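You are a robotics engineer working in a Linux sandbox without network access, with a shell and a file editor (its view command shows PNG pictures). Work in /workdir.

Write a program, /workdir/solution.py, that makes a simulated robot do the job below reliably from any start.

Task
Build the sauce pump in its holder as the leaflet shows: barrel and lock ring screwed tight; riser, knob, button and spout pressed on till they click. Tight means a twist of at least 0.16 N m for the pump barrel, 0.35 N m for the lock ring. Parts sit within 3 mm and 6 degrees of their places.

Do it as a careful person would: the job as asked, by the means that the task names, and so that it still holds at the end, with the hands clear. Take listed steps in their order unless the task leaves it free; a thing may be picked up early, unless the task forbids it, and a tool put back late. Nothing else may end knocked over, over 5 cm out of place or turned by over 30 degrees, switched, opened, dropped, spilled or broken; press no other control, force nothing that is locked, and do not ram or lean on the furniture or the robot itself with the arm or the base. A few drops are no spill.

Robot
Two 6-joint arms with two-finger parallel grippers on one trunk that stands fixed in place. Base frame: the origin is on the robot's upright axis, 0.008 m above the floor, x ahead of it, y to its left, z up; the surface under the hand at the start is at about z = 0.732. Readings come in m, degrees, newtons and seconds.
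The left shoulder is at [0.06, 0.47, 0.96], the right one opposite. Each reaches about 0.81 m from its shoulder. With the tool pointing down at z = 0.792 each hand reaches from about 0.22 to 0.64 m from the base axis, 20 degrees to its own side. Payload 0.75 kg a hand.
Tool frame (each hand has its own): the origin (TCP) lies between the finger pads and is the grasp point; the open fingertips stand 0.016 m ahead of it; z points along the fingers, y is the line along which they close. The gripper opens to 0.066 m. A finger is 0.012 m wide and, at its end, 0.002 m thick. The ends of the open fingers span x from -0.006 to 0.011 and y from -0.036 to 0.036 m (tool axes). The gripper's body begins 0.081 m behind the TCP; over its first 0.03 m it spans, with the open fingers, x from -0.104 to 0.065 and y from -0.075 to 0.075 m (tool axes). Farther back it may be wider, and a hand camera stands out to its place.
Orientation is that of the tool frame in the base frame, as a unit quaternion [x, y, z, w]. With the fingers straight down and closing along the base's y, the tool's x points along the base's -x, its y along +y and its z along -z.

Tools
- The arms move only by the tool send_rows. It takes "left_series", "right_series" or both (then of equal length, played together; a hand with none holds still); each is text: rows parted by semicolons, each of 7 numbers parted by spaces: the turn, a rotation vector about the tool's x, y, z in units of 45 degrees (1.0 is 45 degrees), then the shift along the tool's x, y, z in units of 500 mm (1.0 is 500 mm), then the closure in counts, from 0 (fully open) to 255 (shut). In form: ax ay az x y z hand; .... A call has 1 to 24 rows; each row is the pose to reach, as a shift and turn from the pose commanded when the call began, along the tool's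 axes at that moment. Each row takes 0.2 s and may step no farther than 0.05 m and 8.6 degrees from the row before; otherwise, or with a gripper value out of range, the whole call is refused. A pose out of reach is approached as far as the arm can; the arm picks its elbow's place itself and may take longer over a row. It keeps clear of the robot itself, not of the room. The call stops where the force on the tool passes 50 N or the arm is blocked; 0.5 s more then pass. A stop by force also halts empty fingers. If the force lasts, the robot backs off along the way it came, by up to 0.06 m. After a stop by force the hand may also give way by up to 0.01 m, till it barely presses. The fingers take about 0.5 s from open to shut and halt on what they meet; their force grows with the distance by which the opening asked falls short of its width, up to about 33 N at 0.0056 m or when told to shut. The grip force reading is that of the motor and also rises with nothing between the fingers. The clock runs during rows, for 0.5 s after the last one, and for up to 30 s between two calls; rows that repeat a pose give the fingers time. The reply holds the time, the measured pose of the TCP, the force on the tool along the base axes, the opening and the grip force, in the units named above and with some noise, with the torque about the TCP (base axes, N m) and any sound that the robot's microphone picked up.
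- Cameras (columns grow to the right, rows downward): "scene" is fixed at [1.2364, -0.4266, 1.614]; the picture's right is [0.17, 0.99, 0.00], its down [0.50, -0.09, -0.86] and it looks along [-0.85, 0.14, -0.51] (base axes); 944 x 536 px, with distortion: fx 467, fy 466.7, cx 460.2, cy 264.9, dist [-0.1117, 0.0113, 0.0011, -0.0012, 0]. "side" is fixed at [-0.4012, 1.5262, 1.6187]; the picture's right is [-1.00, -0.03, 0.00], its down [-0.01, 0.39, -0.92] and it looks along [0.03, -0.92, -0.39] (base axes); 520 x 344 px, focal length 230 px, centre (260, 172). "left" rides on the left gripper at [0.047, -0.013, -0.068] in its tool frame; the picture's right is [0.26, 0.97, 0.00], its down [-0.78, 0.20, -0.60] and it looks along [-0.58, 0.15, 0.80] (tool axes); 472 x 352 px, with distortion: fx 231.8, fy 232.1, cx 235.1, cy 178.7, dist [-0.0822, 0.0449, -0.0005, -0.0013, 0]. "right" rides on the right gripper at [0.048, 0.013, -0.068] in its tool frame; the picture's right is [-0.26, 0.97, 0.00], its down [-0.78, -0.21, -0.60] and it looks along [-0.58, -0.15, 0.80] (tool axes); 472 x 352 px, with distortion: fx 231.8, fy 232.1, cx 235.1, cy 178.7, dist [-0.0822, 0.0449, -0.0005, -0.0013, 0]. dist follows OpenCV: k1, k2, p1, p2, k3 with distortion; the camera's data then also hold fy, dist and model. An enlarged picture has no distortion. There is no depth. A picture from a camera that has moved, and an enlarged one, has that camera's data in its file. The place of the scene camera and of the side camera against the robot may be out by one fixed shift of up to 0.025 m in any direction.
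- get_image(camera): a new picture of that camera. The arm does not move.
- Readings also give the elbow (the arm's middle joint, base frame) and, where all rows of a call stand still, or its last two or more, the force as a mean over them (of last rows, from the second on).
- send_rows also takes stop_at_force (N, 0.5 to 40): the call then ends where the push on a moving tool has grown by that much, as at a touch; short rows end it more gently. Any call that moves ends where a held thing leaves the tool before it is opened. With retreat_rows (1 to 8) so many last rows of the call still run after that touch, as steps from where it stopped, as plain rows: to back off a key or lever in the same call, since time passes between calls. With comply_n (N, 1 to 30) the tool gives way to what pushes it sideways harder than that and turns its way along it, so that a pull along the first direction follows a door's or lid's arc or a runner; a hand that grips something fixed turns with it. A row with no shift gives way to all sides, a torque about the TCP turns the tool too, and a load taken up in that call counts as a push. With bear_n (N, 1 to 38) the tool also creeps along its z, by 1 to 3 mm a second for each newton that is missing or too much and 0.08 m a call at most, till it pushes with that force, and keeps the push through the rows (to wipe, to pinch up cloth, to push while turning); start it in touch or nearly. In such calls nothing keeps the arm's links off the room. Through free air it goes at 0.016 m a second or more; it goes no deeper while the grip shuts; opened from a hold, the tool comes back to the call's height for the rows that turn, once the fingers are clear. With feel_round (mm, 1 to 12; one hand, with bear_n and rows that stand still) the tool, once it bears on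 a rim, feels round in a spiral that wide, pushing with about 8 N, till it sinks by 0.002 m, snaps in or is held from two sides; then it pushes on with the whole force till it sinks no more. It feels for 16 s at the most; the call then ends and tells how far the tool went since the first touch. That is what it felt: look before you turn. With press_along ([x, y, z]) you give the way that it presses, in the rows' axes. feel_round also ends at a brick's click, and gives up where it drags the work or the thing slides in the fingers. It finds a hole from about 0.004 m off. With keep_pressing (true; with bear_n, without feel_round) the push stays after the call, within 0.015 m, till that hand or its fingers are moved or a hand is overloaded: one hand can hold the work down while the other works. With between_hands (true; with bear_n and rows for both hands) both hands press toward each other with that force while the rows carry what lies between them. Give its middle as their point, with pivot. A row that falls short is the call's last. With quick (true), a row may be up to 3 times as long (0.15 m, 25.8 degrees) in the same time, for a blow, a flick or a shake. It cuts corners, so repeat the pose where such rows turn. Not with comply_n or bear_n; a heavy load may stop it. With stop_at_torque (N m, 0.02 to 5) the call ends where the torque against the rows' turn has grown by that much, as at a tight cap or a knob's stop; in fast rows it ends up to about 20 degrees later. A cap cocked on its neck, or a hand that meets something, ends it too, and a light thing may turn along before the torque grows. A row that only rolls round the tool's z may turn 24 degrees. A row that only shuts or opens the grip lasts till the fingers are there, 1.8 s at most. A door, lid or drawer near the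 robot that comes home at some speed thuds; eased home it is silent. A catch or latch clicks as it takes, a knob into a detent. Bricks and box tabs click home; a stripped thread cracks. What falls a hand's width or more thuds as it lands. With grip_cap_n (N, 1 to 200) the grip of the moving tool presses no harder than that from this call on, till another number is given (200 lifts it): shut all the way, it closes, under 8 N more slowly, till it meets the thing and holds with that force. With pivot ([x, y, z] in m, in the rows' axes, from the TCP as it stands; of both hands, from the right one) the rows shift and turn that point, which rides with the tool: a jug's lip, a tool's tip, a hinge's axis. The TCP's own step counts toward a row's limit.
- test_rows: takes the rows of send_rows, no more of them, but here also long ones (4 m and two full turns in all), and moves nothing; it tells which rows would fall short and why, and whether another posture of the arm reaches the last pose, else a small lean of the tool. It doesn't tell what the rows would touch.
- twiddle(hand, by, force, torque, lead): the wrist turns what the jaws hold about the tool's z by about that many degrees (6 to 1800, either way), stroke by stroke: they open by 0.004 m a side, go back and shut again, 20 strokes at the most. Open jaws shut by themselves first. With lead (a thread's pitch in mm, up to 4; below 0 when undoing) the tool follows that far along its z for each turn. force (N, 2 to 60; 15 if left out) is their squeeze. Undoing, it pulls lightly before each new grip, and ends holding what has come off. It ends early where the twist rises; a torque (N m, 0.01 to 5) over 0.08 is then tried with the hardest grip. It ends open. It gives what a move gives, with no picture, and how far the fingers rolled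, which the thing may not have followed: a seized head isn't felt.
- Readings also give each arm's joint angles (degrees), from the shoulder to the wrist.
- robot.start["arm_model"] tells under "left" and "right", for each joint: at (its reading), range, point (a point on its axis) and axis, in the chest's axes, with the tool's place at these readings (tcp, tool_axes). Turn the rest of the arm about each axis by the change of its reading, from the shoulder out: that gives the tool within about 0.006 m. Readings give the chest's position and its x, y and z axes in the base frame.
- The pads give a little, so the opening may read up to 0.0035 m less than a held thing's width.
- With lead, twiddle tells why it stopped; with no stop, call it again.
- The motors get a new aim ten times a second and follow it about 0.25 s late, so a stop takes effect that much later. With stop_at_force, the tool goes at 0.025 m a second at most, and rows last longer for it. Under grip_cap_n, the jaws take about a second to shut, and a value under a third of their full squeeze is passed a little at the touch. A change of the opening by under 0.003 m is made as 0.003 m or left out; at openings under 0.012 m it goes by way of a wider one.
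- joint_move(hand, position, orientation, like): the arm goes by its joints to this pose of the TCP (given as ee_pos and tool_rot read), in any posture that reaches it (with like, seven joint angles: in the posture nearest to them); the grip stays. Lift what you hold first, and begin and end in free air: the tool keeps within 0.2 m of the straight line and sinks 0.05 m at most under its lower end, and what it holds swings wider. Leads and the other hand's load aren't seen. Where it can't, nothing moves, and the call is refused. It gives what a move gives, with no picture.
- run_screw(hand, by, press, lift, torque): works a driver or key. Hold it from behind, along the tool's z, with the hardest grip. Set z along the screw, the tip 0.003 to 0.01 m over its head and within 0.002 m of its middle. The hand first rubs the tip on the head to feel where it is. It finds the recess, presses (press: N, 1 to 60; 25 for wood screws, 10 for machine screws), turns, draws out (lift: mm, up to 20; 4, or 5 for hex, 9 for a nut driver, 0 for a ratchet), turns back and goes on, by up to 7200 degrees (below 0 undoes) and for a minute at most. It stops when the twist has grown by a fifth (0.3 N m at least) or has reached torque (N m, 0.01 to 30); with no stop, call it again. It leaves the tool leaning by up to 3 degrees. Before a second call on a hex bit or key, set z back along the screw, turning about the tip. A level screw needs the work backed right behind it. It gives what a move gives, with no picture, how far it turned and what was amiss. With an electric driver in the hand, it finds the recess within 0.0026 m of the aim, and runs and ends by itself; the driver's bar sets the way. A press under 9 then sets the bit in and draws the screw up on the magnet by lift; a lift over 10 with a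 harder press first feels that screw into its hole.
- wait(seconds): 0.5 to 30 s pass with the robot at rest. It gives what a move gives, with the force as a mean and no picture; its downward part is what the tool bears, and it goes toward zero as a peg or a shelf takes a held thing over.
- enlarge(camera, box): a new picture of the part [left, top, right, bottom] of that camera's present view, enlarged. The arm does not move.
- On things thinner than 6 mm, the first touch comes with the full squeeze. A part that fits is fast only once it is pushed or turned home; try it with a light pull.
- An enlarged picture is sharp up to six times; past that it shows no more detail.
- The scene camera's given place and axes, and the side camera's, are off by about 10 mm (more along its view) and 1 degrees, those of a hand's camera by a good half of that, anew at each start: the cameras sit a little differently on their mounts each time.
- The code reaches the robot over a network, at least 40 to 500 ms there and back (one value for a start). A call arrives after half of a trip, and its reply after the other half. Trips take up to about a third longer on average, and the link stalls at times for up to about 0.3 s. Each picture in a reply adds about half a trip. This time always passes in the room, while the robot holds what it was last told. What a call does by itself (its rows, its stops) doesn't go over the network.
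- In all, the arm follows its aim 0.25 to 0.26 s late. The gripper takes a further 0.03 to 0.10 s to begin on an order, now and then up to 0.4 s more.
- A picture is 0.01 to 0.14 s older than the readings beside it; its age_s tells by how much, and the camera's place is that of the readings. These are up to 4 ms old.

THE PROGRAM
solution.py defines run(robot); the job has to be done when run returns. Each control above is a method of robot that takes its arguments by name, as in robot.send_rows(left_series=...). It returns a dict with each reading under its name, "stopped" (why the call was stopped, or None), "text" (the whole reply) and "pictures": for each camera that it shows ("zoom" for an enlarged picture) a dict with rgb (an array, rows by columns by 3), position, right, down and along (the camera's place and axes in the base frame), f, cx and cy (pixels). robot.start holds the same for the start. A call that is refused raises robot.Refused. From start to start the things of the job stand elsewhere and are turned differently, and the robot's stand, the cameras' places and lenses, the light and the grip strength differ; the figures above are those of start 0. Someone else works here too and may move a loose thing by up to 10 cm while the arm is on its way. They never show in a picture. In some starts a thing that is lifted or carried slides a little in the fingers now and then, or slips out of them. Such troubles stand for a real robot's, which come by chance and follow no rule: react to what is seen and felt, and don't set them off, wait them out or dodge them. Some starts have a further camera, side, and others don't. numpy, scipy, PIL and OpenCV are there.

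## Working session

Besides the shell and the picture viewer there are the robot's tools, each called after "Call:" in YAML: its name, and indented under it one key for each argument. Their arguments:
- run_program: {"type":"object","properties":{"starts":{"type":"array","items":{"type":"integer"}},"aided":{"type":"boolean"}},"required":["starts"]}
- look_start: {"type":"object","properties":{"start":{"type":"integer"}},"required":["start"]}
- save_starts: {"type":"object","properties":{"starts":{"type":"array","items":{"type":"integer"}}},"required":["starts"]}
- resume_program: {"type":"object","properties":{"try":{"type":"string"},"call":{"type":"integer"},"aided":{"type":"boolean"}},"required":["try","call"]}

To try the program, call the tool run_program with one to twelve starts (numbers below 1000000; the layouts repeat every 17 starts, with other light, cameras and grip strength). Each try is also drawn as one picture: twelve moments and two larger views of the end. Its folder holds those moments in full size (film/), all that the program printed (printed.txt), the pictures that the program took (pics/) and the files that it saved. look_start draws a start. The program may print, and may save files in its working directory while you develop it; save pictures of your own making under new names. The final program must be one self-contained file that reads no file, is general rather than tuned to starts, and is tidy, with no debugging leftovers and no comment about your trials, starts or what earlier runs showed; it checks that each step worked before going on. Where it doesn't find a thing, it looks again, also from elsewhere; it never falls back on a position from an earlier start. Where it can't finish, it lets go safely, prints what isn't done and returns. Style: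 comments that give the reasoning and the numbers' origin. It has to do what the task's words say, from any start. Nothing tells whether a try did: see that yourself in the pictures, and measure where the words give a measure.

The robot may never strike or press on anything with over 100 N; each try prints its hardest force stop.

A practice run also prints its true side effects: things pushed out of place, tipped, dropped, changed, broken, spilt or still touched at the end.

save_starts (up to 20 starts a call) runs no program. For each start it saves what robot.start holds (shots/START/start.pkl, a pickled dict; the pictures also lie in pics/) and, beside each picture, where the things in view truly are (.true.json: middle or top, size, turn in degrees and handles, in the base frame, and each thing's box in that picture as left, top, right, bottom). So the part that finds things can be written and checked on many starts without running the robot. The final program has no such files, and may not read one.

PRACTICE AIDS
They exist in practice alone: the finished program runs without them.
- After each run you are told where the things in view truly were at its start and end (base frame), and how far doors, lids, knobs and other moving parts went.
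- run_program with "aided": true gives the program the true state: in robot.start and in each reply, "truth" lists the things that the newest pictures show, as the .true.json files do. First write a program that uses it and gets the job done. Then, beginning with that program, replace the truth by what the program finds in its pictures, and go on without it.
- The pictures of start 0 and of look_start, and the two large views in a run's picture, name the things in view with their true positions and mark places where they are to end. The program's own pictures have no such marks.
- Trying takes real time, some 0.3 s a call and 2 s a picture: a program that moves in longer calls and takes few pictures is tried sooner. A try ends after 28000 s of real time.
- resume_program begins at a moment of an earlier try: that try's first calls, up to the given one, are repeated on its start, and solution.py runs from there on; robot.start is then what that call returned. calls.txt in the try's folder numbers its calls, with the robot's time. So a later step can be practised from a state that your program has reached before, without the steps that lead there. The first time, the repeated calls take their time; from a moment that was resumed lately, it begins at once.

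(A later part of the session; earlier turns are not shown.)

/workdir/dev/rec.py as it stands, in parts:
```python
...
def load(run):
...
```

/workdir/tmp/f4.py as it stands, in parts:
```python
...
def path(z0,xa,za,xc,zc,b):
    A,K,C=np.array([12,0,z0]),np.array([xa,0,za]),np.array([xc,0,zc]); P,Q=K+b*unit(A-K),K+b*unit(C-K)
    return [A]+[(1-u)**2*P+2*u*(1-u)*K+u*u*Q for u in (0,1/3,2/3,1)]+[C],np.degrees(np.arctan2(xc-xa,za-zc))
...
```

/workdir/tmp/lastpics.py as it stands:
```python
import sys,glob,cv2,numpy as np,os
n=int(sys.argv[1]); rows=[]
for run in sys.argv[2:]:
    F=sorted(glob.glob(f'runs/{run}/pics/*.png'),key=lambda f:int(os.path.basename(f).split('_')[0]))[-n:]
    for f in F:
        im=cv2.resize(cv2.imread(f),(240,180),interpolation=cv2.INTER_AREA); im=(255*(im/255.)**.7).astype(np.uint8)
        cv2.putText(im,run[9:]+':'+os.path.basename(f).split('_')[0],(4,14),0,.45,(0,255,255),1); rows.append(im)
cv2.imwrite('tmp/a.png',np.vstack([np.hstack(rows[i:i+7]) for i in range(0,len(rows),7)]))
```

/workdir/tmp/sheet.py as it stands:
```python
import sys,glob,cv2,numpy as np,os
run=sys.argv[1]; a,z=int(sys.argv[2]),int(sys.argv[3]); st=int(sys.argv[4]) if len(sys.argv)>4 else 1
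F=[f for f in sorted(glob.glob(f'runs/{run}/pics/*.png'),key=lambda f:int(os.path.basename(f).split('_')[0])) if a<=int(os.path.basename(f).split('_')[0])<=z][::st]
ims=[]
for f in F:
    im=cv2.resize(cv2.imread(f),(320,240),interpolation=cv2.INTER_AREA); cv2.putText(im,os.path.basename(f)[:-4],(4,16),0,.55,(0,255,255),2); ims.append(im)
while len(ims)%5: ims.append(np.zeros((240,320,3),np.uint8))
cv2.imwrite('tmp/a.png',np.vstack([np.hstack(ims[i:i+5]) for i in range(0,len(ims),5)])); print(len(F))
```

```bash
cd /workdir
grep -v "\^\^\|~~~" runs/061_start145/printed.txt | head -24 | cut -c1-150; sed -n 978,1092p solution.py; sed -n 1515,1545p solution.py
```

```text
spout: it is no longer there
solution.py:688: RuntimeWarning: invalid value encountered in sqrt
  return middles + self.radius * (sides * np.sqrt(1 - sine ** 2) - sight * sine), np.cross(sight, sides)
solution.py:627: RuntimeWarning: invalid value encountered in cast
  near = self.field[((r - self.low[0]) / self.CELL + 0.5).astype(int),
solution.py:628: RuntimeWarning: invalid value encountered in cast
  ((z - self.low[1]) / self.CELL + 0.5).astype(int)]
Traceback (most recent call last):
  File "solution.py", line 2623, in run
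    carry_out(bench, pump, steps[0])
  File "solution.py", line 2598, in carry_out
    snapped = persist(bench, pump, step, thing, set_in)
  File "solution.py", line 2544, in persist
    recover(bench, pump, step, thing, ghost)
  File "solution.py", line 2520, in recover
    found = found or find_again(bench, step.kind, thing.middle, ghost.middle)
  File "solution.py", line 1669, in find_again
    or search(chart, sites, *(kind.usual_rests(), kind.rests)[:len(kind.rests)]))
  File "solution.py", line 1662, in search
    return next(filter(None, (hunt(bench, kind, chart, rests, sites) for rests in choices)), None)


class Sighting:
    """The lines of a shape that one view should show, and how their pixels move when the shape moves."""

    def __init__(self, view, shape, place, moves, hiders):
        self.view = view
        eye = apply(inverse(place), view.eye)
        self.pixel = length(eye - shape.middle) / view.focal[0]
        points, tangents = shape.lines(eye, max(shape.radius / 25, 2.5 * self.pixel))
        keep = np.nonzero(view.contains(view.project(apply(place, points)), 4))[0]
        for other, its_place in [(shape, place), *view.hiders, *hiders]:
            back = inverse(its_place)
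            keep = keep[~other.hides(apply(back @ place, points[keep]), apply(back, view.eye))]
        self.points, self.tangents = points[keep], tangents[keep]
        self.follow(place, moves)

    def follow(self, place, moves):
        view, points = self.view, apply(place, self.points)
        self.pixels = view.project(points)
        ahead = unit(view.project(points + 0.1 * MM * self.tangents @ place[:3, :3].T) - self.pixels)
        self.across = np.c_[-ahead[:, 1], ahead[:, 0]]
        self.doubled = np.c_[self.across[:, 0] ** 2 - self.across[:, 1] ** 2, 2 * self.across.prod(1)]
        self.slopes = np.stack([view.project(apply(move, points)) - self.pixels for move in moves], -1) * 100

    def support(self, changes, blur):
        """For each change of pose, how well the lines then lie on edges, give or take blur (metres)."""
        field = self.view.edges
        strength = np.hypot(field[..., :1], field[..., 1:])
        field = cv2.GaussianBlur(field / (strength + 0.3), (0, 0), max(blur / self.pixel, 0.5))
        every = slice(None, None, len(self.points) // 150 + 1)
        pixels = self.pixels[every] + np.einsum("pak,ck->cpa", self.slopes[every], changes)
        return (sample(field, pixels) * self.doubled[every]).sum(-1).mean(-1)

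    def edges_near(self, reach):
        """Edges met across each line within reach (pixels): their offsets and how sure each is (0 to 1)."""
        offsets = np.arange(-reach - 3, reach + 3.1, 0.75)
        field = sample(self.view.edges, self.pixels[:, None] + offsets[:, None] * self.across[:, None])
        along = (field * self.doubled[:, None]).sum(-1)
        strength = np.maximum(along - 1.2 * np.sqrt(np.maximum((field ** 2).sum(-1) - along ** 2, 0)), 0)
        before, here, after = strength[:, :-2], strength[:, 1:-1], strength[:, 2:]
        # Sharpening leaves weak echoes beside each strong edge.
        strongest = cv2.dilate(here, np.ones((1, 9)))
        sure = (here > before) * (here >= after) * here ** 2 / (here ** 2 + 0.15 * strongest ** 2 + 0.012)
        shift = 0.375 * (after - before) / np.maximum(2 * here - before - after, 1e-6)
        return offsets[1:-1] + np.clip(shift, -0.4, 0.4), sure


def fit(shape, place, views, spread, frame=None, hiders=(), search=True):
    """The pose near place that best lays the shape's lines on the views' edges, and the share of lines met.

    spread says how far off place may be along (mm) and about (degrees) the axes of frame.
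    """
    frame = pose(position=apply(place, shape.middle)) if frame is None else frame
    spread = np.r_[np.array(spread[:3]) * MM, np.radians(spread[3:])]

    def moved(change):
        return frame @ pose(rot(change[3:] * spread[3:]), change[:3] * spread[:3]) @ inverse(frame)

    def look(change):
        seen = [Sighting(view, shape, moved(change) @ place, moves, hiders) for view in views]
        return [sighting for sighting in seen if len(sighting.points) >= 8]

    moves, change = [moved(0.01 * step) for step in np.eye(6)], np.zeros(6)
    sightings = look(change)
    if not sightings:
        return place, 0.0
    width = max(spread[:3].max(), spread[3:].max() * shape.radius)
    if search:
        # Random poses, drawn ever closer round the best ones so far.
        chance, best = np.random.default_rng(0), np.zeros((1, 6))
        for scale in (1, 0.4, 0.16):
            changes = best[chance.integers(len(best), size=1200)] + scale * chance.normal(size=(1200, 6))
            support = sum(sighting.support(changes, 0.2 * scale * width) for sighting in sightings)
            best = changes[np.argsort(-support * np.exp(-0.01 * (changes ** 2).sum(1)))[:8]]
        change, width = best[0], 0.25 * width
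        sightings = look(change) or sightings
    # The cameras' places are known to a millimetre only, so each view but the last may shift by about that much.
    state = np.r_[change, np.zeros(2 * len(sightings))]
    for tolerance in (width, width / 2, width / 4, 0, 0, 0, 0):
        information, pull, met = np.eye(len(state)), -state, []
        for k, sighting in enumerate(sightings):
            own, play = np.r_[:6, 6 + 2 * k, 7 + 2 * k], (sighting is not sightings[-1]) * 0.7 * MM / sighting.pixel
            sighting.follow(moved(state[:6]) @ place, moves)
            sighting.pixels += play * state[own[6:]]
            # The shapes are measured to about 0.2 mm.
            sigma = max(max(tolerance, 0.25 * MM) / sighting.pixel, 0.9)
            offsets, sure = sighting.edges_near(3 * sigma)
            chances = sure * np.exp(-0.5 * (offsets / sigma) ** 2)
            total = chances.sum(1)
            slopes = np.c_[np.einsum("pak,pa->pk", sighting.slopes, sighting.across), play * sighting.across]
            # Neighbouring points err alike, so a view counts as 40 measurements at the most.
            weight = min(1, 40 / len(total)) / sigma ** 2 / (total + 0.15)
            information[np.ix_(own, own)] += slopes.T @ (slopes * (weight * total)[:, None])
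            pull[own] += slopes.T @ (weight * (chances * offsets).sum(1))
            met.append(chances.max(1))
        state = state + 1.2 * np.linalg.solve(information, pull)
    return moved(state[:6]) @ place, float(np.concatenate(met).mean())


def likeliest(shape, places, views, spread, frame=None, hiders=()):
    """The fit for which the most lines speak, beyond the fifth that chance may meet. Near ties go to the first pose."""
    fits = [fit(shape, place, views, spread, frame, hiders) for place in places]
    evidence = [(share - 0.2) * sum(len(Sighting(view, shape, place, [np.eye(4)], hiders).points) for view in views)
                for place, share in fits]
    evidence[0] += 0.2 * abs(evidence[0])
    return fits[np.argmax(evidence)]


def match(kind, places, views, spread, hiders):
    """The likeliest pose of a thing in close-ups, and the share of its lines that are met."""
    if kind is not SPRING or abs(places[0][2, 2]) > 0.7:
        return likeliest(kind.shape, places, views, spread, hiders=hiders)
    # A lying spring is placed by its outline, and proved by its coils, of whose many lines a smaller share is met.
    place = likeliest(SPRING_ENVELOPE, places, [outlined(view, places[0][:3, 3]) for view in views], spread, hiders=hiders)[0]


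def suspects(bench, kind, chart, rests, carrier):
    """Rated poses where a thing of this kind may lie, on a carrier or (with None) anywhere."""
    outline_of_carrier = carrier and cKDTree(carrier.skin[:, :2])

    def allowed(points):
        return outline_of_carrier.query(points[:, :2])[0] < 10 * MM if carrier else bench.margin(points) > -0.05

    guesses = chart.guesses(kind, rests, allowed, bench.neutral, 8)
    if kind is LEAFLET:
        # It stands behind the work and faces the robot. No single view shows enough of it for a fit.
        return [(score, place) for score, place in guesses if min(place[0, 0], place[0, 3]) > 0.6]
    guesses = [(score, place) for score, place in guesses if score > 0.4 * guesses[0][0] or kind is BALL]
    if not carrier and (kind is BALL or kind is SPRING and len(rests) > 1):
        guesses = guesses[:4] + chart.sparkles(kind, allowed, bench.neutral)
    elif kind is BALL and carrier.views:
        guesses += glints_on(carrier)
    rated = []
    for score, place in guesses:
        views = carrier and carrier.views or chart.best_views(apply(place, kind.shape.middle))
        # What lies on a carrier may lean on its rim.
        spread = (4, 4, 4, 6, 6, 6) if carrier else (4, 4, 2, 2, 2, 6) if kind in PARTS else (4, 4, 1, 0.3, 0.3, 3)
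        place, share = match(kind, [place], views, spread, [(carrier.shape, carrier.place)] if carrier else [])
        rating = (share + 0.5 * score) * ramp(sunk(bench, kind, place), 12 * MM, 5 * MM)
        if kind is BALL and views:
            rating *= 0.25 + 0.75 * ramp(np.mean([glint(view, apply(place, kind.shape.middle)) for view in views]), 0.05, 0.3)
        rated.append((rating * (not is_known(bench, kind, place)), place))
    return rated
```

```bash
cd /workdir && sed -n 634,692p solution.py; echo ...; grep -n "np.sqrt\|np.arccos\|np.arcsin\|np.log(" solution.py | cut -c1-165
```

```text
        path = np.vstack([path, path[:1]])
        run = np.r_[0, np.cumsum(np.linalg.norm(np.diff(path, axis=0), axis=1))]
        count = int(run[-1] / step) + 1
        marks = (np.arange(count) + 0.5) * run[-1] / count
        turn = np.interp(marks, run, np.linspace(0, 2 * np.pi, len(run)))
        return (np.c_[np.interp(marks, run, path[:, 0]), np.interp(marks, run, path[:, 1]), np.full(count, height)],
                np.c_[-np.sin(turn), np.cos(turn), np.zeros(count)])

    def lines(self, eye, step):
        """Points and tangents of the corners' rings, and of the outlines where the faces turn away from the eye."""
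        eye = (eye - self.frame[:3, 3]) @ self.frame[:3, :3]
        found = [self.ring(r, z, step) for r, z in self.corners if r > 0]
        out = ((eye[:2] - self.core) * self.normals).sum(1)
        for a, b in zip(self.corners, np.roll(self.corners, -1, axis=0)):
            if abs(b[1] - a[1]) < 0.5 * step or a[0] == b[0] == 0:
                continue
            facing = (b[1] - a[1]) * (out - a[0]) - (b[0] - a[0]) * (eye[2] - a[1]) > 0
            count = int(length(b - a) / step) + 1
            for k in np.nonzero(facing != np.roll(facing, 1))[0]:
                start, end = (np.r_[self.core[k] + r * self.normals[k], z] for r, z in (a, b))
                found.append((start + np.outer((np.arange(count) + 0.5) / count, end - start),
                              np.tile(unit(end - start), (count, 1))))
        points, tangents = (np.vstack(column) for column in zip(*found))
        return apply(self.frame, points), tangents @ self.frame[:3, :3].T


class Wire:
    """All points within a radius of a path: a bent tube or, if the path is one point, a ball."""

    def __init__(self, path, radius):
        path, self.radius = np.array(path, float) * MM, radius * MM
        run = np.r_[0, np.cumsum(np.linalg.norm(np.diff(path, axis=0), axis=1))]
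        marks = np.linspace(0, run[-1], int(run[-1] / (0.5 * MM)) + 1)
        self.path = np.stack([np.interp(marks, run, column) for column in path.T], -1)
        self.tree = cKDTree(self.path)
        ways = unit(np.array([way for way in np.ndindex(3, 3, 3) if way != (1, 1, 1)]) - 1.0)
        self.points = (self.path[::8, None] + self.radius * ways).reshape(-1, 3)

    def depth(self, points):
        return self.tree.query(points)[0] - self.radius

    def lines(self, eye, step):
        if len(self.path) == 1:
            sight = unit(self.path - eye)
            first = unit(np.cross(sight, [0.6, 0.7, 0.1]))
            angles = np.arange(0, 2 * np.pi, step / self.radius)[:, None]
            middles, sides = self.path, np.cos(angles) * first + np.sin(angles) * np.cross(sight, first)
        else:
            # A thin tube gets more points than its length is worth, as it tells most about the turn of its part.
            every = slice(None, None, max(int(step / (1.2 * MM)), 1))
            middles, sight = np.tile(self.path[every], (2, 1)), np.tile(unit(self.path[every] - eye), (2, 1))
            ahead = np.gradient(self.path, axis=0)[every]
            sides = unit(np.cross(sight, np.vstack([ahead, -ahead])))
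        sine = self.radius / np.linalg.norm(middles - eye, axis=1, keepdims=True)
        return middles + self.radius * (sides * np.sqrt(1 - sine ** 2) - sight * sine), np.cross(sight, sides)


class Hull:
    """A convex solid, of which no lines are used."""
...
187:        bend = np.arccos(np.clip((span ** 2 - upper ** 2 - FOREARM ** 2) / (2 * upper * FOREARM), -1, 1))
196:        q4 = np.arccos(np.clip((z * along).sum(-1), -1, 1))
503:    grey = np.log(grey.clip(30))
544:    weight = 1 / (0.0005 * np.sqrt(1 + (load[first] + load[second]) / 60))
563:        trust = (weight / np.sqrt(1 + (np.linalg.norm(miss, axis=1) / tolerance) ** 2))[:, None]
688:        return middles + self.radius * (sides * np.sqrt(1 - sine ** 2) - sight * sine), np.cross(sight, sides)
738:        half = np.sqrt(np.maximum(half, 0))
948:    shades = cv2.GaussianBlur(np.sqrt(rgb.astype(np.float32) + 4), (0, 0), blur)
951:    return field / np.sqrt(np.hypot(field[..., :1], field[..., 1:]) + 1e-9)
974:    light = np.log(sample(view.rgb, pixels).min(-1) + 25.0)
1017:        strength = np.maximum(along - 1.2 * np.sqrt(np.maximum((field ** 2).sum(-1) - along ** 2, 0)), 0)
1198:            self.colours[cells] += np.log((flat[..., :3] + 8) / (bare + 8)) * weight[..., None]
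1447:                    + 15 * np.linalg.norm(sights, axis=1) + np.abs(np.degrees(np.arccos(unit(sights)[:, 2])) - slant) / 10)
1759:    lean, skew = np.degrees(np.arccos(-tools[..., 2, 2].clip(-1, 1))), np.degrees(np.arcsin(tools[..., 2, 1].clip(-1, 1)))
2030:    return rot_z(137.5 * k) @ [0.5 * MM * np.sqrt(k), 0, 0]
```

```bash
cd /workdir && python3 tmp/lastpics.py 21 060_start128 >/dev/null; sed -i 's/run\[9:\]/run[9:]/' tmp/lastpics.py; python3 tmp/lastpics.py 28 061_start145; sed -n 1636,1682p solution.py; python3 - <<'E'
import glob,json,os
F=sorted(glob.glob('/workdir/runs/061_start145/pics/*.json'),key=lambda f:int(os.path.basename(f).split('_')[0]))[-28:]
print([(os.path.basename(f)[:-5],round(json.load(open(f))['position'][2],3)) for f in F])
E
```

```text
    low, high, views = np.min(points, axis=0)[:2], np.max(points, axis=0)[:2], []
    along = np.linspace(*points, int(length(high - low) / 0.12) + 1)[:, :2]
    for x, y in [*(along[-1] + 0.07 * np.array([(1, 1), (1, -1), (-1, -1), (-1, 1)])), *along[::-1]]:
        try:
            arm, q = bench.viewpoint(bench.arms, Thing(LID, pose(position=[x, y, level])), 10)
            bench.travel(arm, q)
        except Trouble:
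            continue
        views.append(arm.picture())
    return Chart(views, level, low - 0.16, high + 0.16)


def find_again(bench, kind, *points):
    """Look for a thing that is missing, however it lies: between the two points where it got lost, then everywhere."""
    def charts():
        if points:
            yield chart_around(bench, points, bench.table), 4
        for lid in bench.things:
            if lid.kind is LID and lid.place[2, 3] > bench.table + Chart.CEILING:
                yield chart_around(bench, [lid.middle] * 2, lid.place[2, 3]), 3
        yield Chart(sweep(bench), bench.table, *TABLE_AREA), 10

    def search(chart, sites, *choices):
        for other in bench.things:
            if np.abs(other.skin[:, 2] - chart.table - Chart.CEILING / 2).min() < Chart.CEILING / 2:
                chart.erase(other.kind, other.place)
        return next(filter(None, (hunt(bench, kind, chart, rests, sites) for rests in choices)), None)

    # Of a long part that stands, only the top shows from above. That takes a chart of a higher level.
    higher = Chart.CEILING + 2 * Chart.LAYER
    standing = [shifted(rest, -higher * UP) for rest in kind.rests if apply(rest, kind.shape.points)[:, 2].max() > 1.4 * higher]
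    for chart, sites in charts():
        thing = (standing and search(Chart(chart.views, chart.table + higher, chart.low, chart.high), 2, standing)
                 or search(chart, sites, *(kind.usual_rests(), kind.rests)[:len(kind.rests)]))
        if thing:
            return thing
    raise Trouble(f"the {kind.name} is nowhere to be seen")


# ---------------------------------------------------------------- planning holds
# A part may have to change hands, or to be stood up, on its way to the pump. It is then put down on a free spot of
# the table and taken anew. The cheapest chain of such holds is found by a search.

PAD_X, TIP_Z = 2.5 * MM, 16 * MM  # the middle of a pad's width, and the fingertips, in tool axes
EYE = np.array([47, 13, -68]) * MM  # a hand's camera, likewise
OPENING = 12 * MM  # how much wider than a part the fingers go round it
GRAZE = -1.5 * MM  # as a last resort the fingers may brush a neighbour by this much
[('902_right', 1.001), ('904_zoom', 0.917), ('906_zoom', 0.878), ('908_zoom', 0.901), ('910_zoom', 0.86), ('912_zoom', 0.903), ('914_zoom', 0.87), ('917_zoom', 0.916), ('919_zoom', 0.878), ('921_zoom', 0.917), ('924_zoom', 0.875), ('926_zoom', 0.913), ('928_zoom', 0.877), ('931_zoom', 0.915), ('933_zoom', 0.879), ('935_zoom', 0.902), ('937_zoom', 0.856), ('939_right', 1.104), ('941_right', 1.112), ('943_right', 1.113), ('945_right', 1.108), ('947_right', 1.109), ('949_zoom', 1.023), ('951_zoom', 0.982), ('953_zoom', 1.018), ('955_zoom', 0.979), ('958_zoom', 1.012), ('960_zoom', 0.997)]
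```

View /workdir/tmp/a.png

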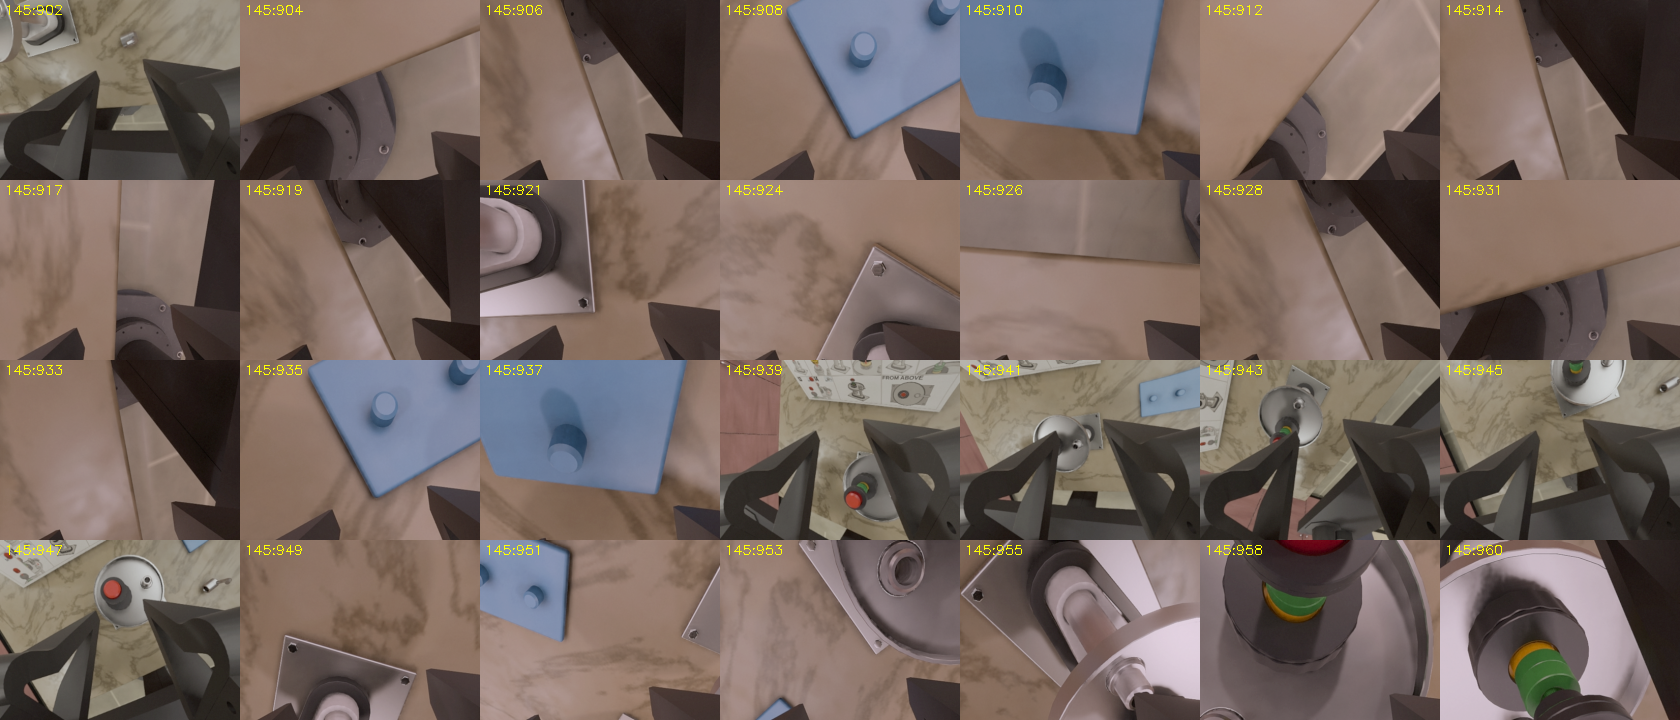

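```bash
cd /workdir && python3 tmp/sheet.py 061_start145 850 902; sed -n 17,135p src/f_parts.py; grep -n "^SPOUT" -A5 src/f_parts.py
```

```text
16
Bulk = namedtuple("Bulk", "centre mass")


class Kind:
    """A kind of thing. symmetry is "none", "round", "reversible" (round, with like ends) or "ball"."""

    def __init__(self, name, colour, symmetry, shape, usual=(0,), count=1):
        self.name, self.colour, self.symmetry, self.shape = name, colour, symmetry, shape
        self.usual, self.count = usual, count

    def apart(self, a, b):
        """How far the thing moves between two poses, leaving out turns that do not show."""
        arm = self.shape.radius * (self.symmetry != "ball")
        marks = self.shape.middle + arm * np.array([[0, 0, 1], [0, 0, -1], [self.symmetry == "none", 0, 0]])
        return np.linalg.norm(apply(a, marks) - apply(b, marks), axis=1).max()

    def like(self, place, other=None):
        """The same pose, turned as near to another as its symmetry allows; by default so that its y lies level."""
        if self.symmetry == "none":
            return place
        axis = place[:3, 2]
        if other is None:
            axis = UP if self.symmetry == "ball" else -axis if self.symmetry == "reversible" and axis[2] < 0 else axis
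            rotation = rot_z(bearing(axis)) @ rot_y(angle_between(axis, UP))
        elif self.symmetry == "ball":
            rotation = other[:3, :3]
        else:
            rotation = Rotation.align_vectors(axis, other[:3, 2])[0].as_matrix() @ other[:3, :3]
        return pose(rotation, apply(place, self.shape.middle) - rotation @ self.shape.middle)

    def headings(self, rest, step):
        """Turns about the upright, so many degrees apart, that make a difference to it in this rest."""
        return np.arange(0, 360, step if self.symmetry == "none" or abs(rest[2, 2]) < 0.99 else 360)

    def rolls(self, place, most=36):
        """A pose and, for the spout, those rolled aside: its thin tube has too few lines to draw a fit round."""
        return [place @ pose(rot_z(roll)) for roll in sorted(range(-most, most + 1, 12), key=abs) if self is SPOUT or not roll]

    def lookalikes(self, place):
        """A pose and those that are easily taken for it: rolled, or end for end."""
        flipped = place @ turned(np.eye(4), rot([np.pi, 0, 0]), self.shape.middle)
        return self.rolls(place, 180) + [flipped] * (self in PARTS and self.symmetry in ("none", "round"))

    def usual_rests(self):
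        return [rest for rest in self.rests if any(abs(angle_between(rest[:3, 2], UP) - tilt) < 6 for tilt in self.usual)]

    @cached_property
    def bulk(self):
        """Its centre of mass and its mass in kg, if it is of steel or of plastic."""
        low, high = self.shape.points.min(0), self.shape.points.max(0)
        cloud = np.random.default_rng(0).uniform(low, high, (20000, 3))
        inside = self.shape.depth(cloud) < 0
        return Bulk(cloud[inside].mean(0), inside.mean() * np.prod(high - low) * (7900 if self.colour == "steel" else 1300))

    def leanings(self, rest):
        """Poses on the edge of its foot from which it safely falls back into this rest."""
        def tipped(heading, tilt):
            place = turned(rest, rot_z(heading) @ rot_y(tilt) @ rot_z(-heading), apply(rest, self.bulk.centre))
            return shifted(place, -apply(place, self.shape.points)[:, 2].min() * UP)

        found = []
        for heading in bearing(rest[:3, 0] if abs(rest[2, 0]) < 0.7 else rest[:3, 2]) + np.arange(0, 360, 90):
            rises = np.diff([apply(tipped(heading, tilt), self.bulk.centre)[2] for tilt in range(3, 49, 3)]) > 0.02 * MM
            tilt = 0.55 * (3 + 3 * np.argmin([*rises, False]))
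            found += [tipped(heading, tilt)] if tilt > 12 else []
        return found

    @cached_property
    def rests(self):
        """Its poses on a level top, middle over the origin: upright, and where else its centre of mass lies low."""
        chance, points = np.random.default_rng(0), self.shape.points
        if self.symmetry == "none":
            ups = unit(np.vstack([np.unique(-ConvexHull(points).equations[:, :3].round(2), axis=0),
                                  chance.normal(size=(1500, 3))]))
        else:
            last = {"round": 180, "reversible": 90, "ball": 0}[self.symmetry]
            ups = np.array([[np.sin(a), 0, np.cos(a)] for a in np.radians(range(last + 1))])
        heights = ups @ self.bulk.centre - (ups @ points.T).min(1)
        steady = np.where(ups @ ups.T > np.cos(np.radians(14)), heights, 1).argmin(1) == np.arange(len(ups))
        rests = []
        for up in [UP, *ups[steady & (heights < 2.5 * heights.min() + 6 * MM * (self.symmetry != "none")) & (ups[:, 2] < 0.95)]]:
            rotation = Rotation.align_vectors(UP, up)[0].as_matrix()
            rests.append(pose(rotation, -np.r_[(rotation @ self.shape.middle)[:2], (points @ up).min()]))
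        return rests


HOLDER = Kind("holder", "black", "none", Shape(
    Swept([(0, 0), (0.01, 0), (0.01, 5), (0, 5)], rectangle(177, 118.5), at=(27.7, 0, 0)),
    Swept([(18.8, 5), (29.3, 5), (29.3, 18), (18.8, 18)], EGG),
    *[Swept([(0, 5), (4, 5), (4, 7.5), (0, 7.5)], at=(x, y, 0)) for x in (-53.5, 109) for y in (-51, 51)]))
BOARD = Kind("drying board", "blue", "none", Shape(
    Swept([(0, 0), (0.01, 0), (0.01, 8), (0, 8)], rectangle(208, 88)),
    *[Swept([(0, 8), (7.7, 8), (7.7, 22), (0, 22)], at=(x, 0, 0)) for x in (-75, -15)],
    *[Swept([(5.2, 8), (8.6, 8), (8.6, 13), (5.2, 13)], at=(75, y, 0)) for y in (-22, 22)]))
LEAFLET = Kind("leaflet", "white", "none", Shape(
    Swept([(0, -4), (0.01, -4), (0.01, 0), (0, 0)], rectangle(297, 420), at=(69, 0, 134), rotation=rot_y(-62))))
DISH = Kind("dish", "white", "none", Shape(
    Swept([(0, 0), (4, 0), (8, 14), (5, 14), (2, 3), (0, 3)], rectangle(214, 84))), count=2)
# A recipe card stands behind the dishes, where the cameras get no full view. Its corner of the table is kept clear.
RECIPE_CORNER = Kind("recipe card", None, "none", Shape(Hull(list(itertools.product((190, 450), (-450, -130), (0, 280))))))
BLOCK = Kind("valve block", "white", "none", Shape(
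    Swept([(0, 0), (17.9, 0), (17.9, 34), (0, 34)], EGG),
    cavities=[bore(22.8, 34, (8.7, 12), (22.8, 18.3)), bore(12.8, 34, (8.7, 12), (12.8, 18.3), x=SPAN)]))
BALL = Kind("valve ball", "steel", "ball", Shape(Wire([(0, 0, 8)], 8)), count=2)
BARREL = Kind("pump barrel", "steel", "round", Shape(Swept(
    [(18, 0), (21.5, 0), (21.5, 9.1), (21.5, 76), (26.6, 76), (26.6, 84.7), (21.1, 84.7), (21.1, 101), (19.2, 101),
     (18, 100)])), usual=(90,))
RISER = Kind("riser pipe", "steel", "round", Shape(Swept(
    [(8.7, 0), (11.9, 0), (11.9, 79.2), (15.8, 79.2), (15.8, 85), (11.9, 85), (11.9, 92), (8.9, 92), (8.9, 108),
     (7.7, 109), (5.9, 109), (5.9, 82), (8.7, 82)])), usual=(90,))
SPRING = Kind("return spring", "steel", "reversible", Shape(Swept([(14.2, 0), (16.7, 4), (16.7, 42), (14.2, 42)])))
SPRING_ENVELOPE = Silhouette(Swept([(13.3, 1), (15.2, -0.2), (17, 1), (17, 44), (15.2, 45.2), (13.3, 44)]))
SPRING_COILS = Shape(Wire([rot_z(angle) @ [15.2, 0, np.interp(angle, (0, 270, 2070, 2340), (1.6, 4.2, 40.8, 43.4))]
                           for angle in range(0, 2341, 15)], 1.6))
PISTON = Kind("piston", "white", "round", Shape(Swept(
    [(0, 0), (13, 0), (13, 2.5), (17.4, 2.5), (17.4, 7.5), (17.4, 10.4), (17.4, 16), (4.5, 16), (4.5, 95), (3.2, 95),
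     (3.2, 105), (2.2, 106), (0, 106)])))
GUIDE = Kind("rod guide", "yellow", "round", Shape(Swept(
    [(5.1, 0), (17, 0), (17, 10.3), (20.9, 10.3), (20.9, 13.8), (11, 13.8), (11, 23.6), (10.6, 24), (5.9, 24),
149:SPOUT = Kind("spout", "steel", "none", Shape(
150-    Swept([(0, 18), (9.3, 18), (9.3, 1.7), (10.8, 0), (13.4, 0), (13.4, 18), (13.4, 28.1), (9.4, 32.1), (0, 32.1)]),
151-    Wire([(12, 0, 25.3), (39.7, 0, 27.9), (43.4, 0, 27.6), (46.4, 0, 25.9), (48.6, 0, 22.8), (52, 0, 15.4)], 4.4),
152-    cavities=[Swept([(0, -6), (7.4, -6), (4.5, 0), (0, 0)], at=(52, 0, 15.4), rotation=rot_y(-25))]), usual=(90, 180))
153-PARTS = (BLOCK, BALL, BARREL, RISER, SPRING, PISTON, GUIDE, LID, LOCK_RING, RING, KNOB, BUTTON, SPOUT)
154-CARRIERS = (HOLDER, BOARD, LID, RING)  # other things may lie on these
```

View /workdir/tmp/a.png

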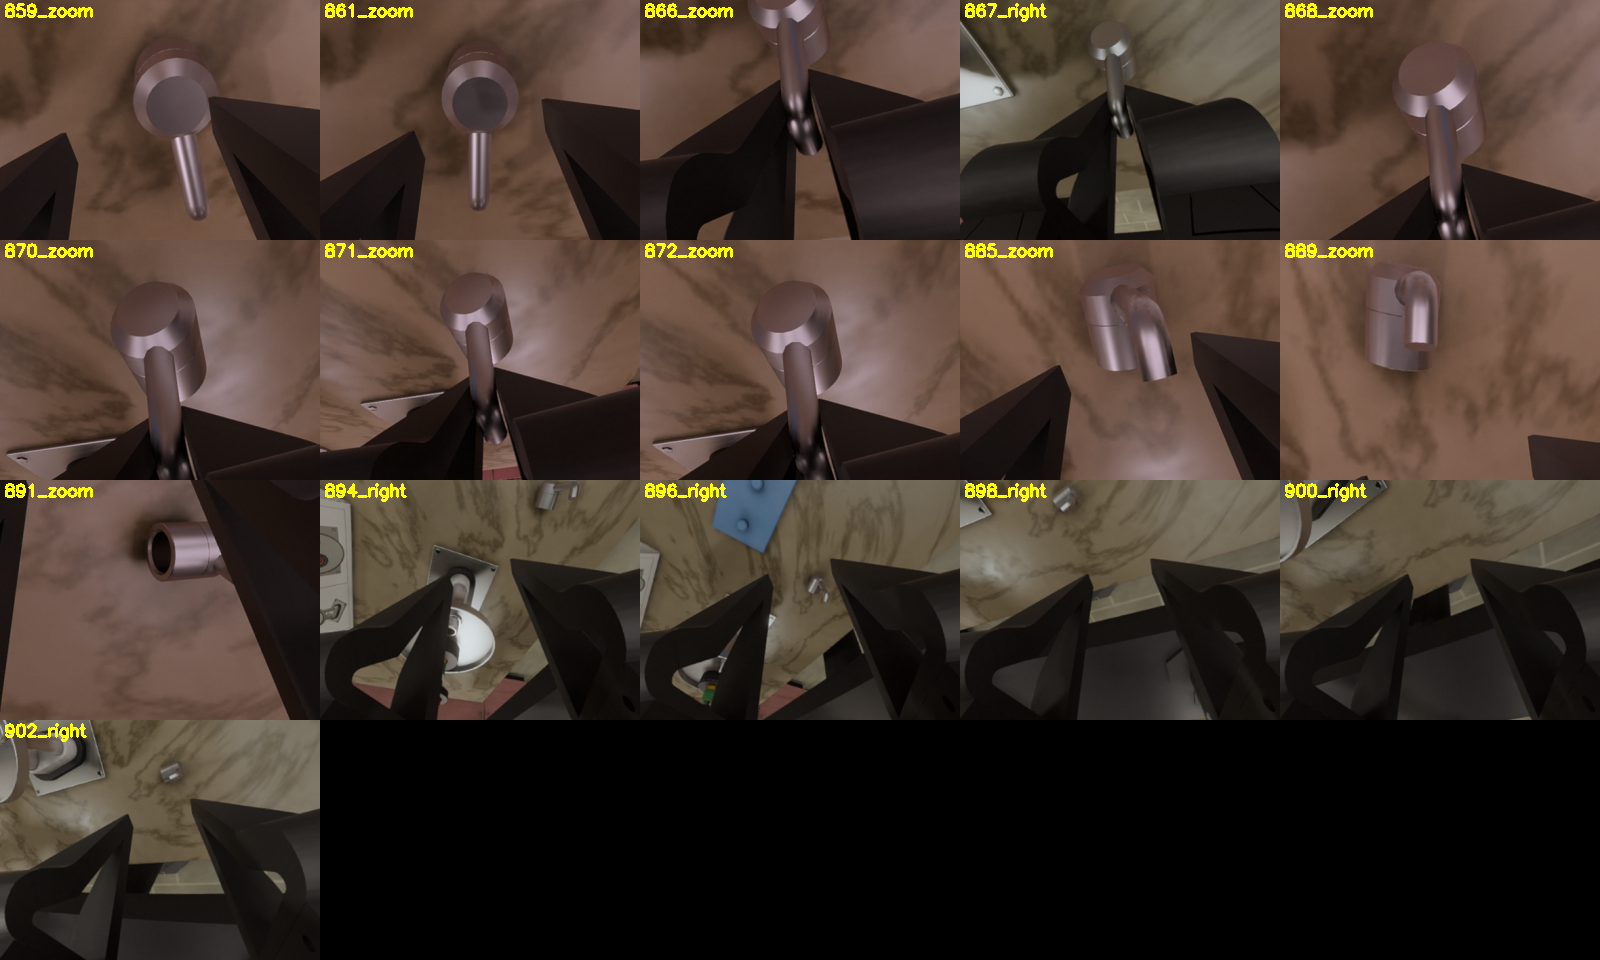

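```bash
cd /workdir && sed -n 1546,1603p solution.py
```

```text
def examine(bench, kind, places):
    """Take two close-ups where these poses lie. Returns how well the best of them proves true, and that thing."""
    def merit(place, share):
        # The table's height is known to 2 mm, and the shapes overlap by up to 1 mm where they touch.
        overlap = sunk(bench, kind, place) - 1 * MM - 2 * MM * (apply(place, kind.shape.points)[:, 2].min() < bench.table)
        return share * ramp(overlap, min(8 * MM, 0.4 * kind.shape.radius), 0)

    thing = Thing(kind, places[0])
    try:
        for slant in (15, 40):
            bench.look(thing, slant, 15 * MM)
    except Trouble:
        return 0, None
    if kind.symmetry != "ball" and abs(thing.place[2, 2]) < 0.7:
        # A lying thing is easily taken end for end, and may have rolled.
        places += [turned(thing.place, rot_z(180), thing.middle), *kind.rolls(places[0])[1:]]
    fits = [match(kind, [place], thing.views, (5, 5, 3, 4, 4, 6), bench.hiders()) for place in places]
    place, share = max(fits, key=lambda entry: merit(*entry))
    if kind in PARTS and kind is not BALL and 0.5 * FOUND < share < 1.5 * FOUND:
        # It may lean, or rest on another face.
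        foot = np.r_[apply(place, kind.shape.middle)[:2], thing.skin[:, 2].min()]
        places = [turned(place, rot(turn), thing.middle) for turn in np.radians(20) * np.vstack([np.eye(3), -np.eye(3)])]
        places += [pose(rot_z(yaw), foot) @ rest for rest in kind.rests for yaw in kind.headings(rest, 24)]
        fits += [match(kind, [place], thing.views, (5, 5, 3, 8, 8, 10), bench.hiders()) for place in places]
    thing.place = kind.like(max(fits, key=lambda entry: merit(*entry))[0])
    share = bench.measure(thing, (1.5, 1.5, 1.5, 2, 2, 2))
    return merit(thing.place, share) * (not is_known(bench, kind, thing.place)), thing


def hunt(bench, kind, chart, rests, sites=10):
    """A thing of this kind that the chart shows besides those known, or None. So many sites may get a close look."""
    rated = suspects(bench, kind, chart, rests, None)
    rating, place = max(rated, key=itemgetter(0), default=(0, None))
    if kind in (LEAFLET, DISH):
        # These are only to be kept clear of, so they need no close look.
        return Thing(kind, place) if rating > (0.55 if kind is DISH else 0.07) else None
    if rating > 0.7 and kind not in (HOLDER, BOARD, BALL):
        return Thing(kind, place)
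    for carrier in bench.things:
        if carrier.kind in CARRIERS and kind not in (HOLDER, BOARD) and (rating < 0.45 or kind is BALL):
            rated += suspects(bench, kind, chart, rests, carrier)
    places = [place for rating, place in sorted(rated, key=itemgetter(0), reverse=True) if rating > 0.15]
    best = (FOUND, None)
    for count in range(sites):
        # A middling fit counts only if the next few sites do no better.
        if not places or best[1] and best[0] > FOUND + 0.15 - 0.04 * count:
            break
        site = [length(apply(place, kind.shape.middle) - apply(places[0], kind.shape.middle)) < 0.6 * kind.shape.radius + 4 * MM
                for place in places]
        best = max(best, examine(bench, kind, [place for place, here in zip(places, site) if here][:5]), key=itemgetter(0))
        places = [place for place, here in zip(places, site) if not here]
    return best[1]


def sweep(bench):
    """Pictures of the whole table."""
    views = []
    for arm in bench.arms:
```

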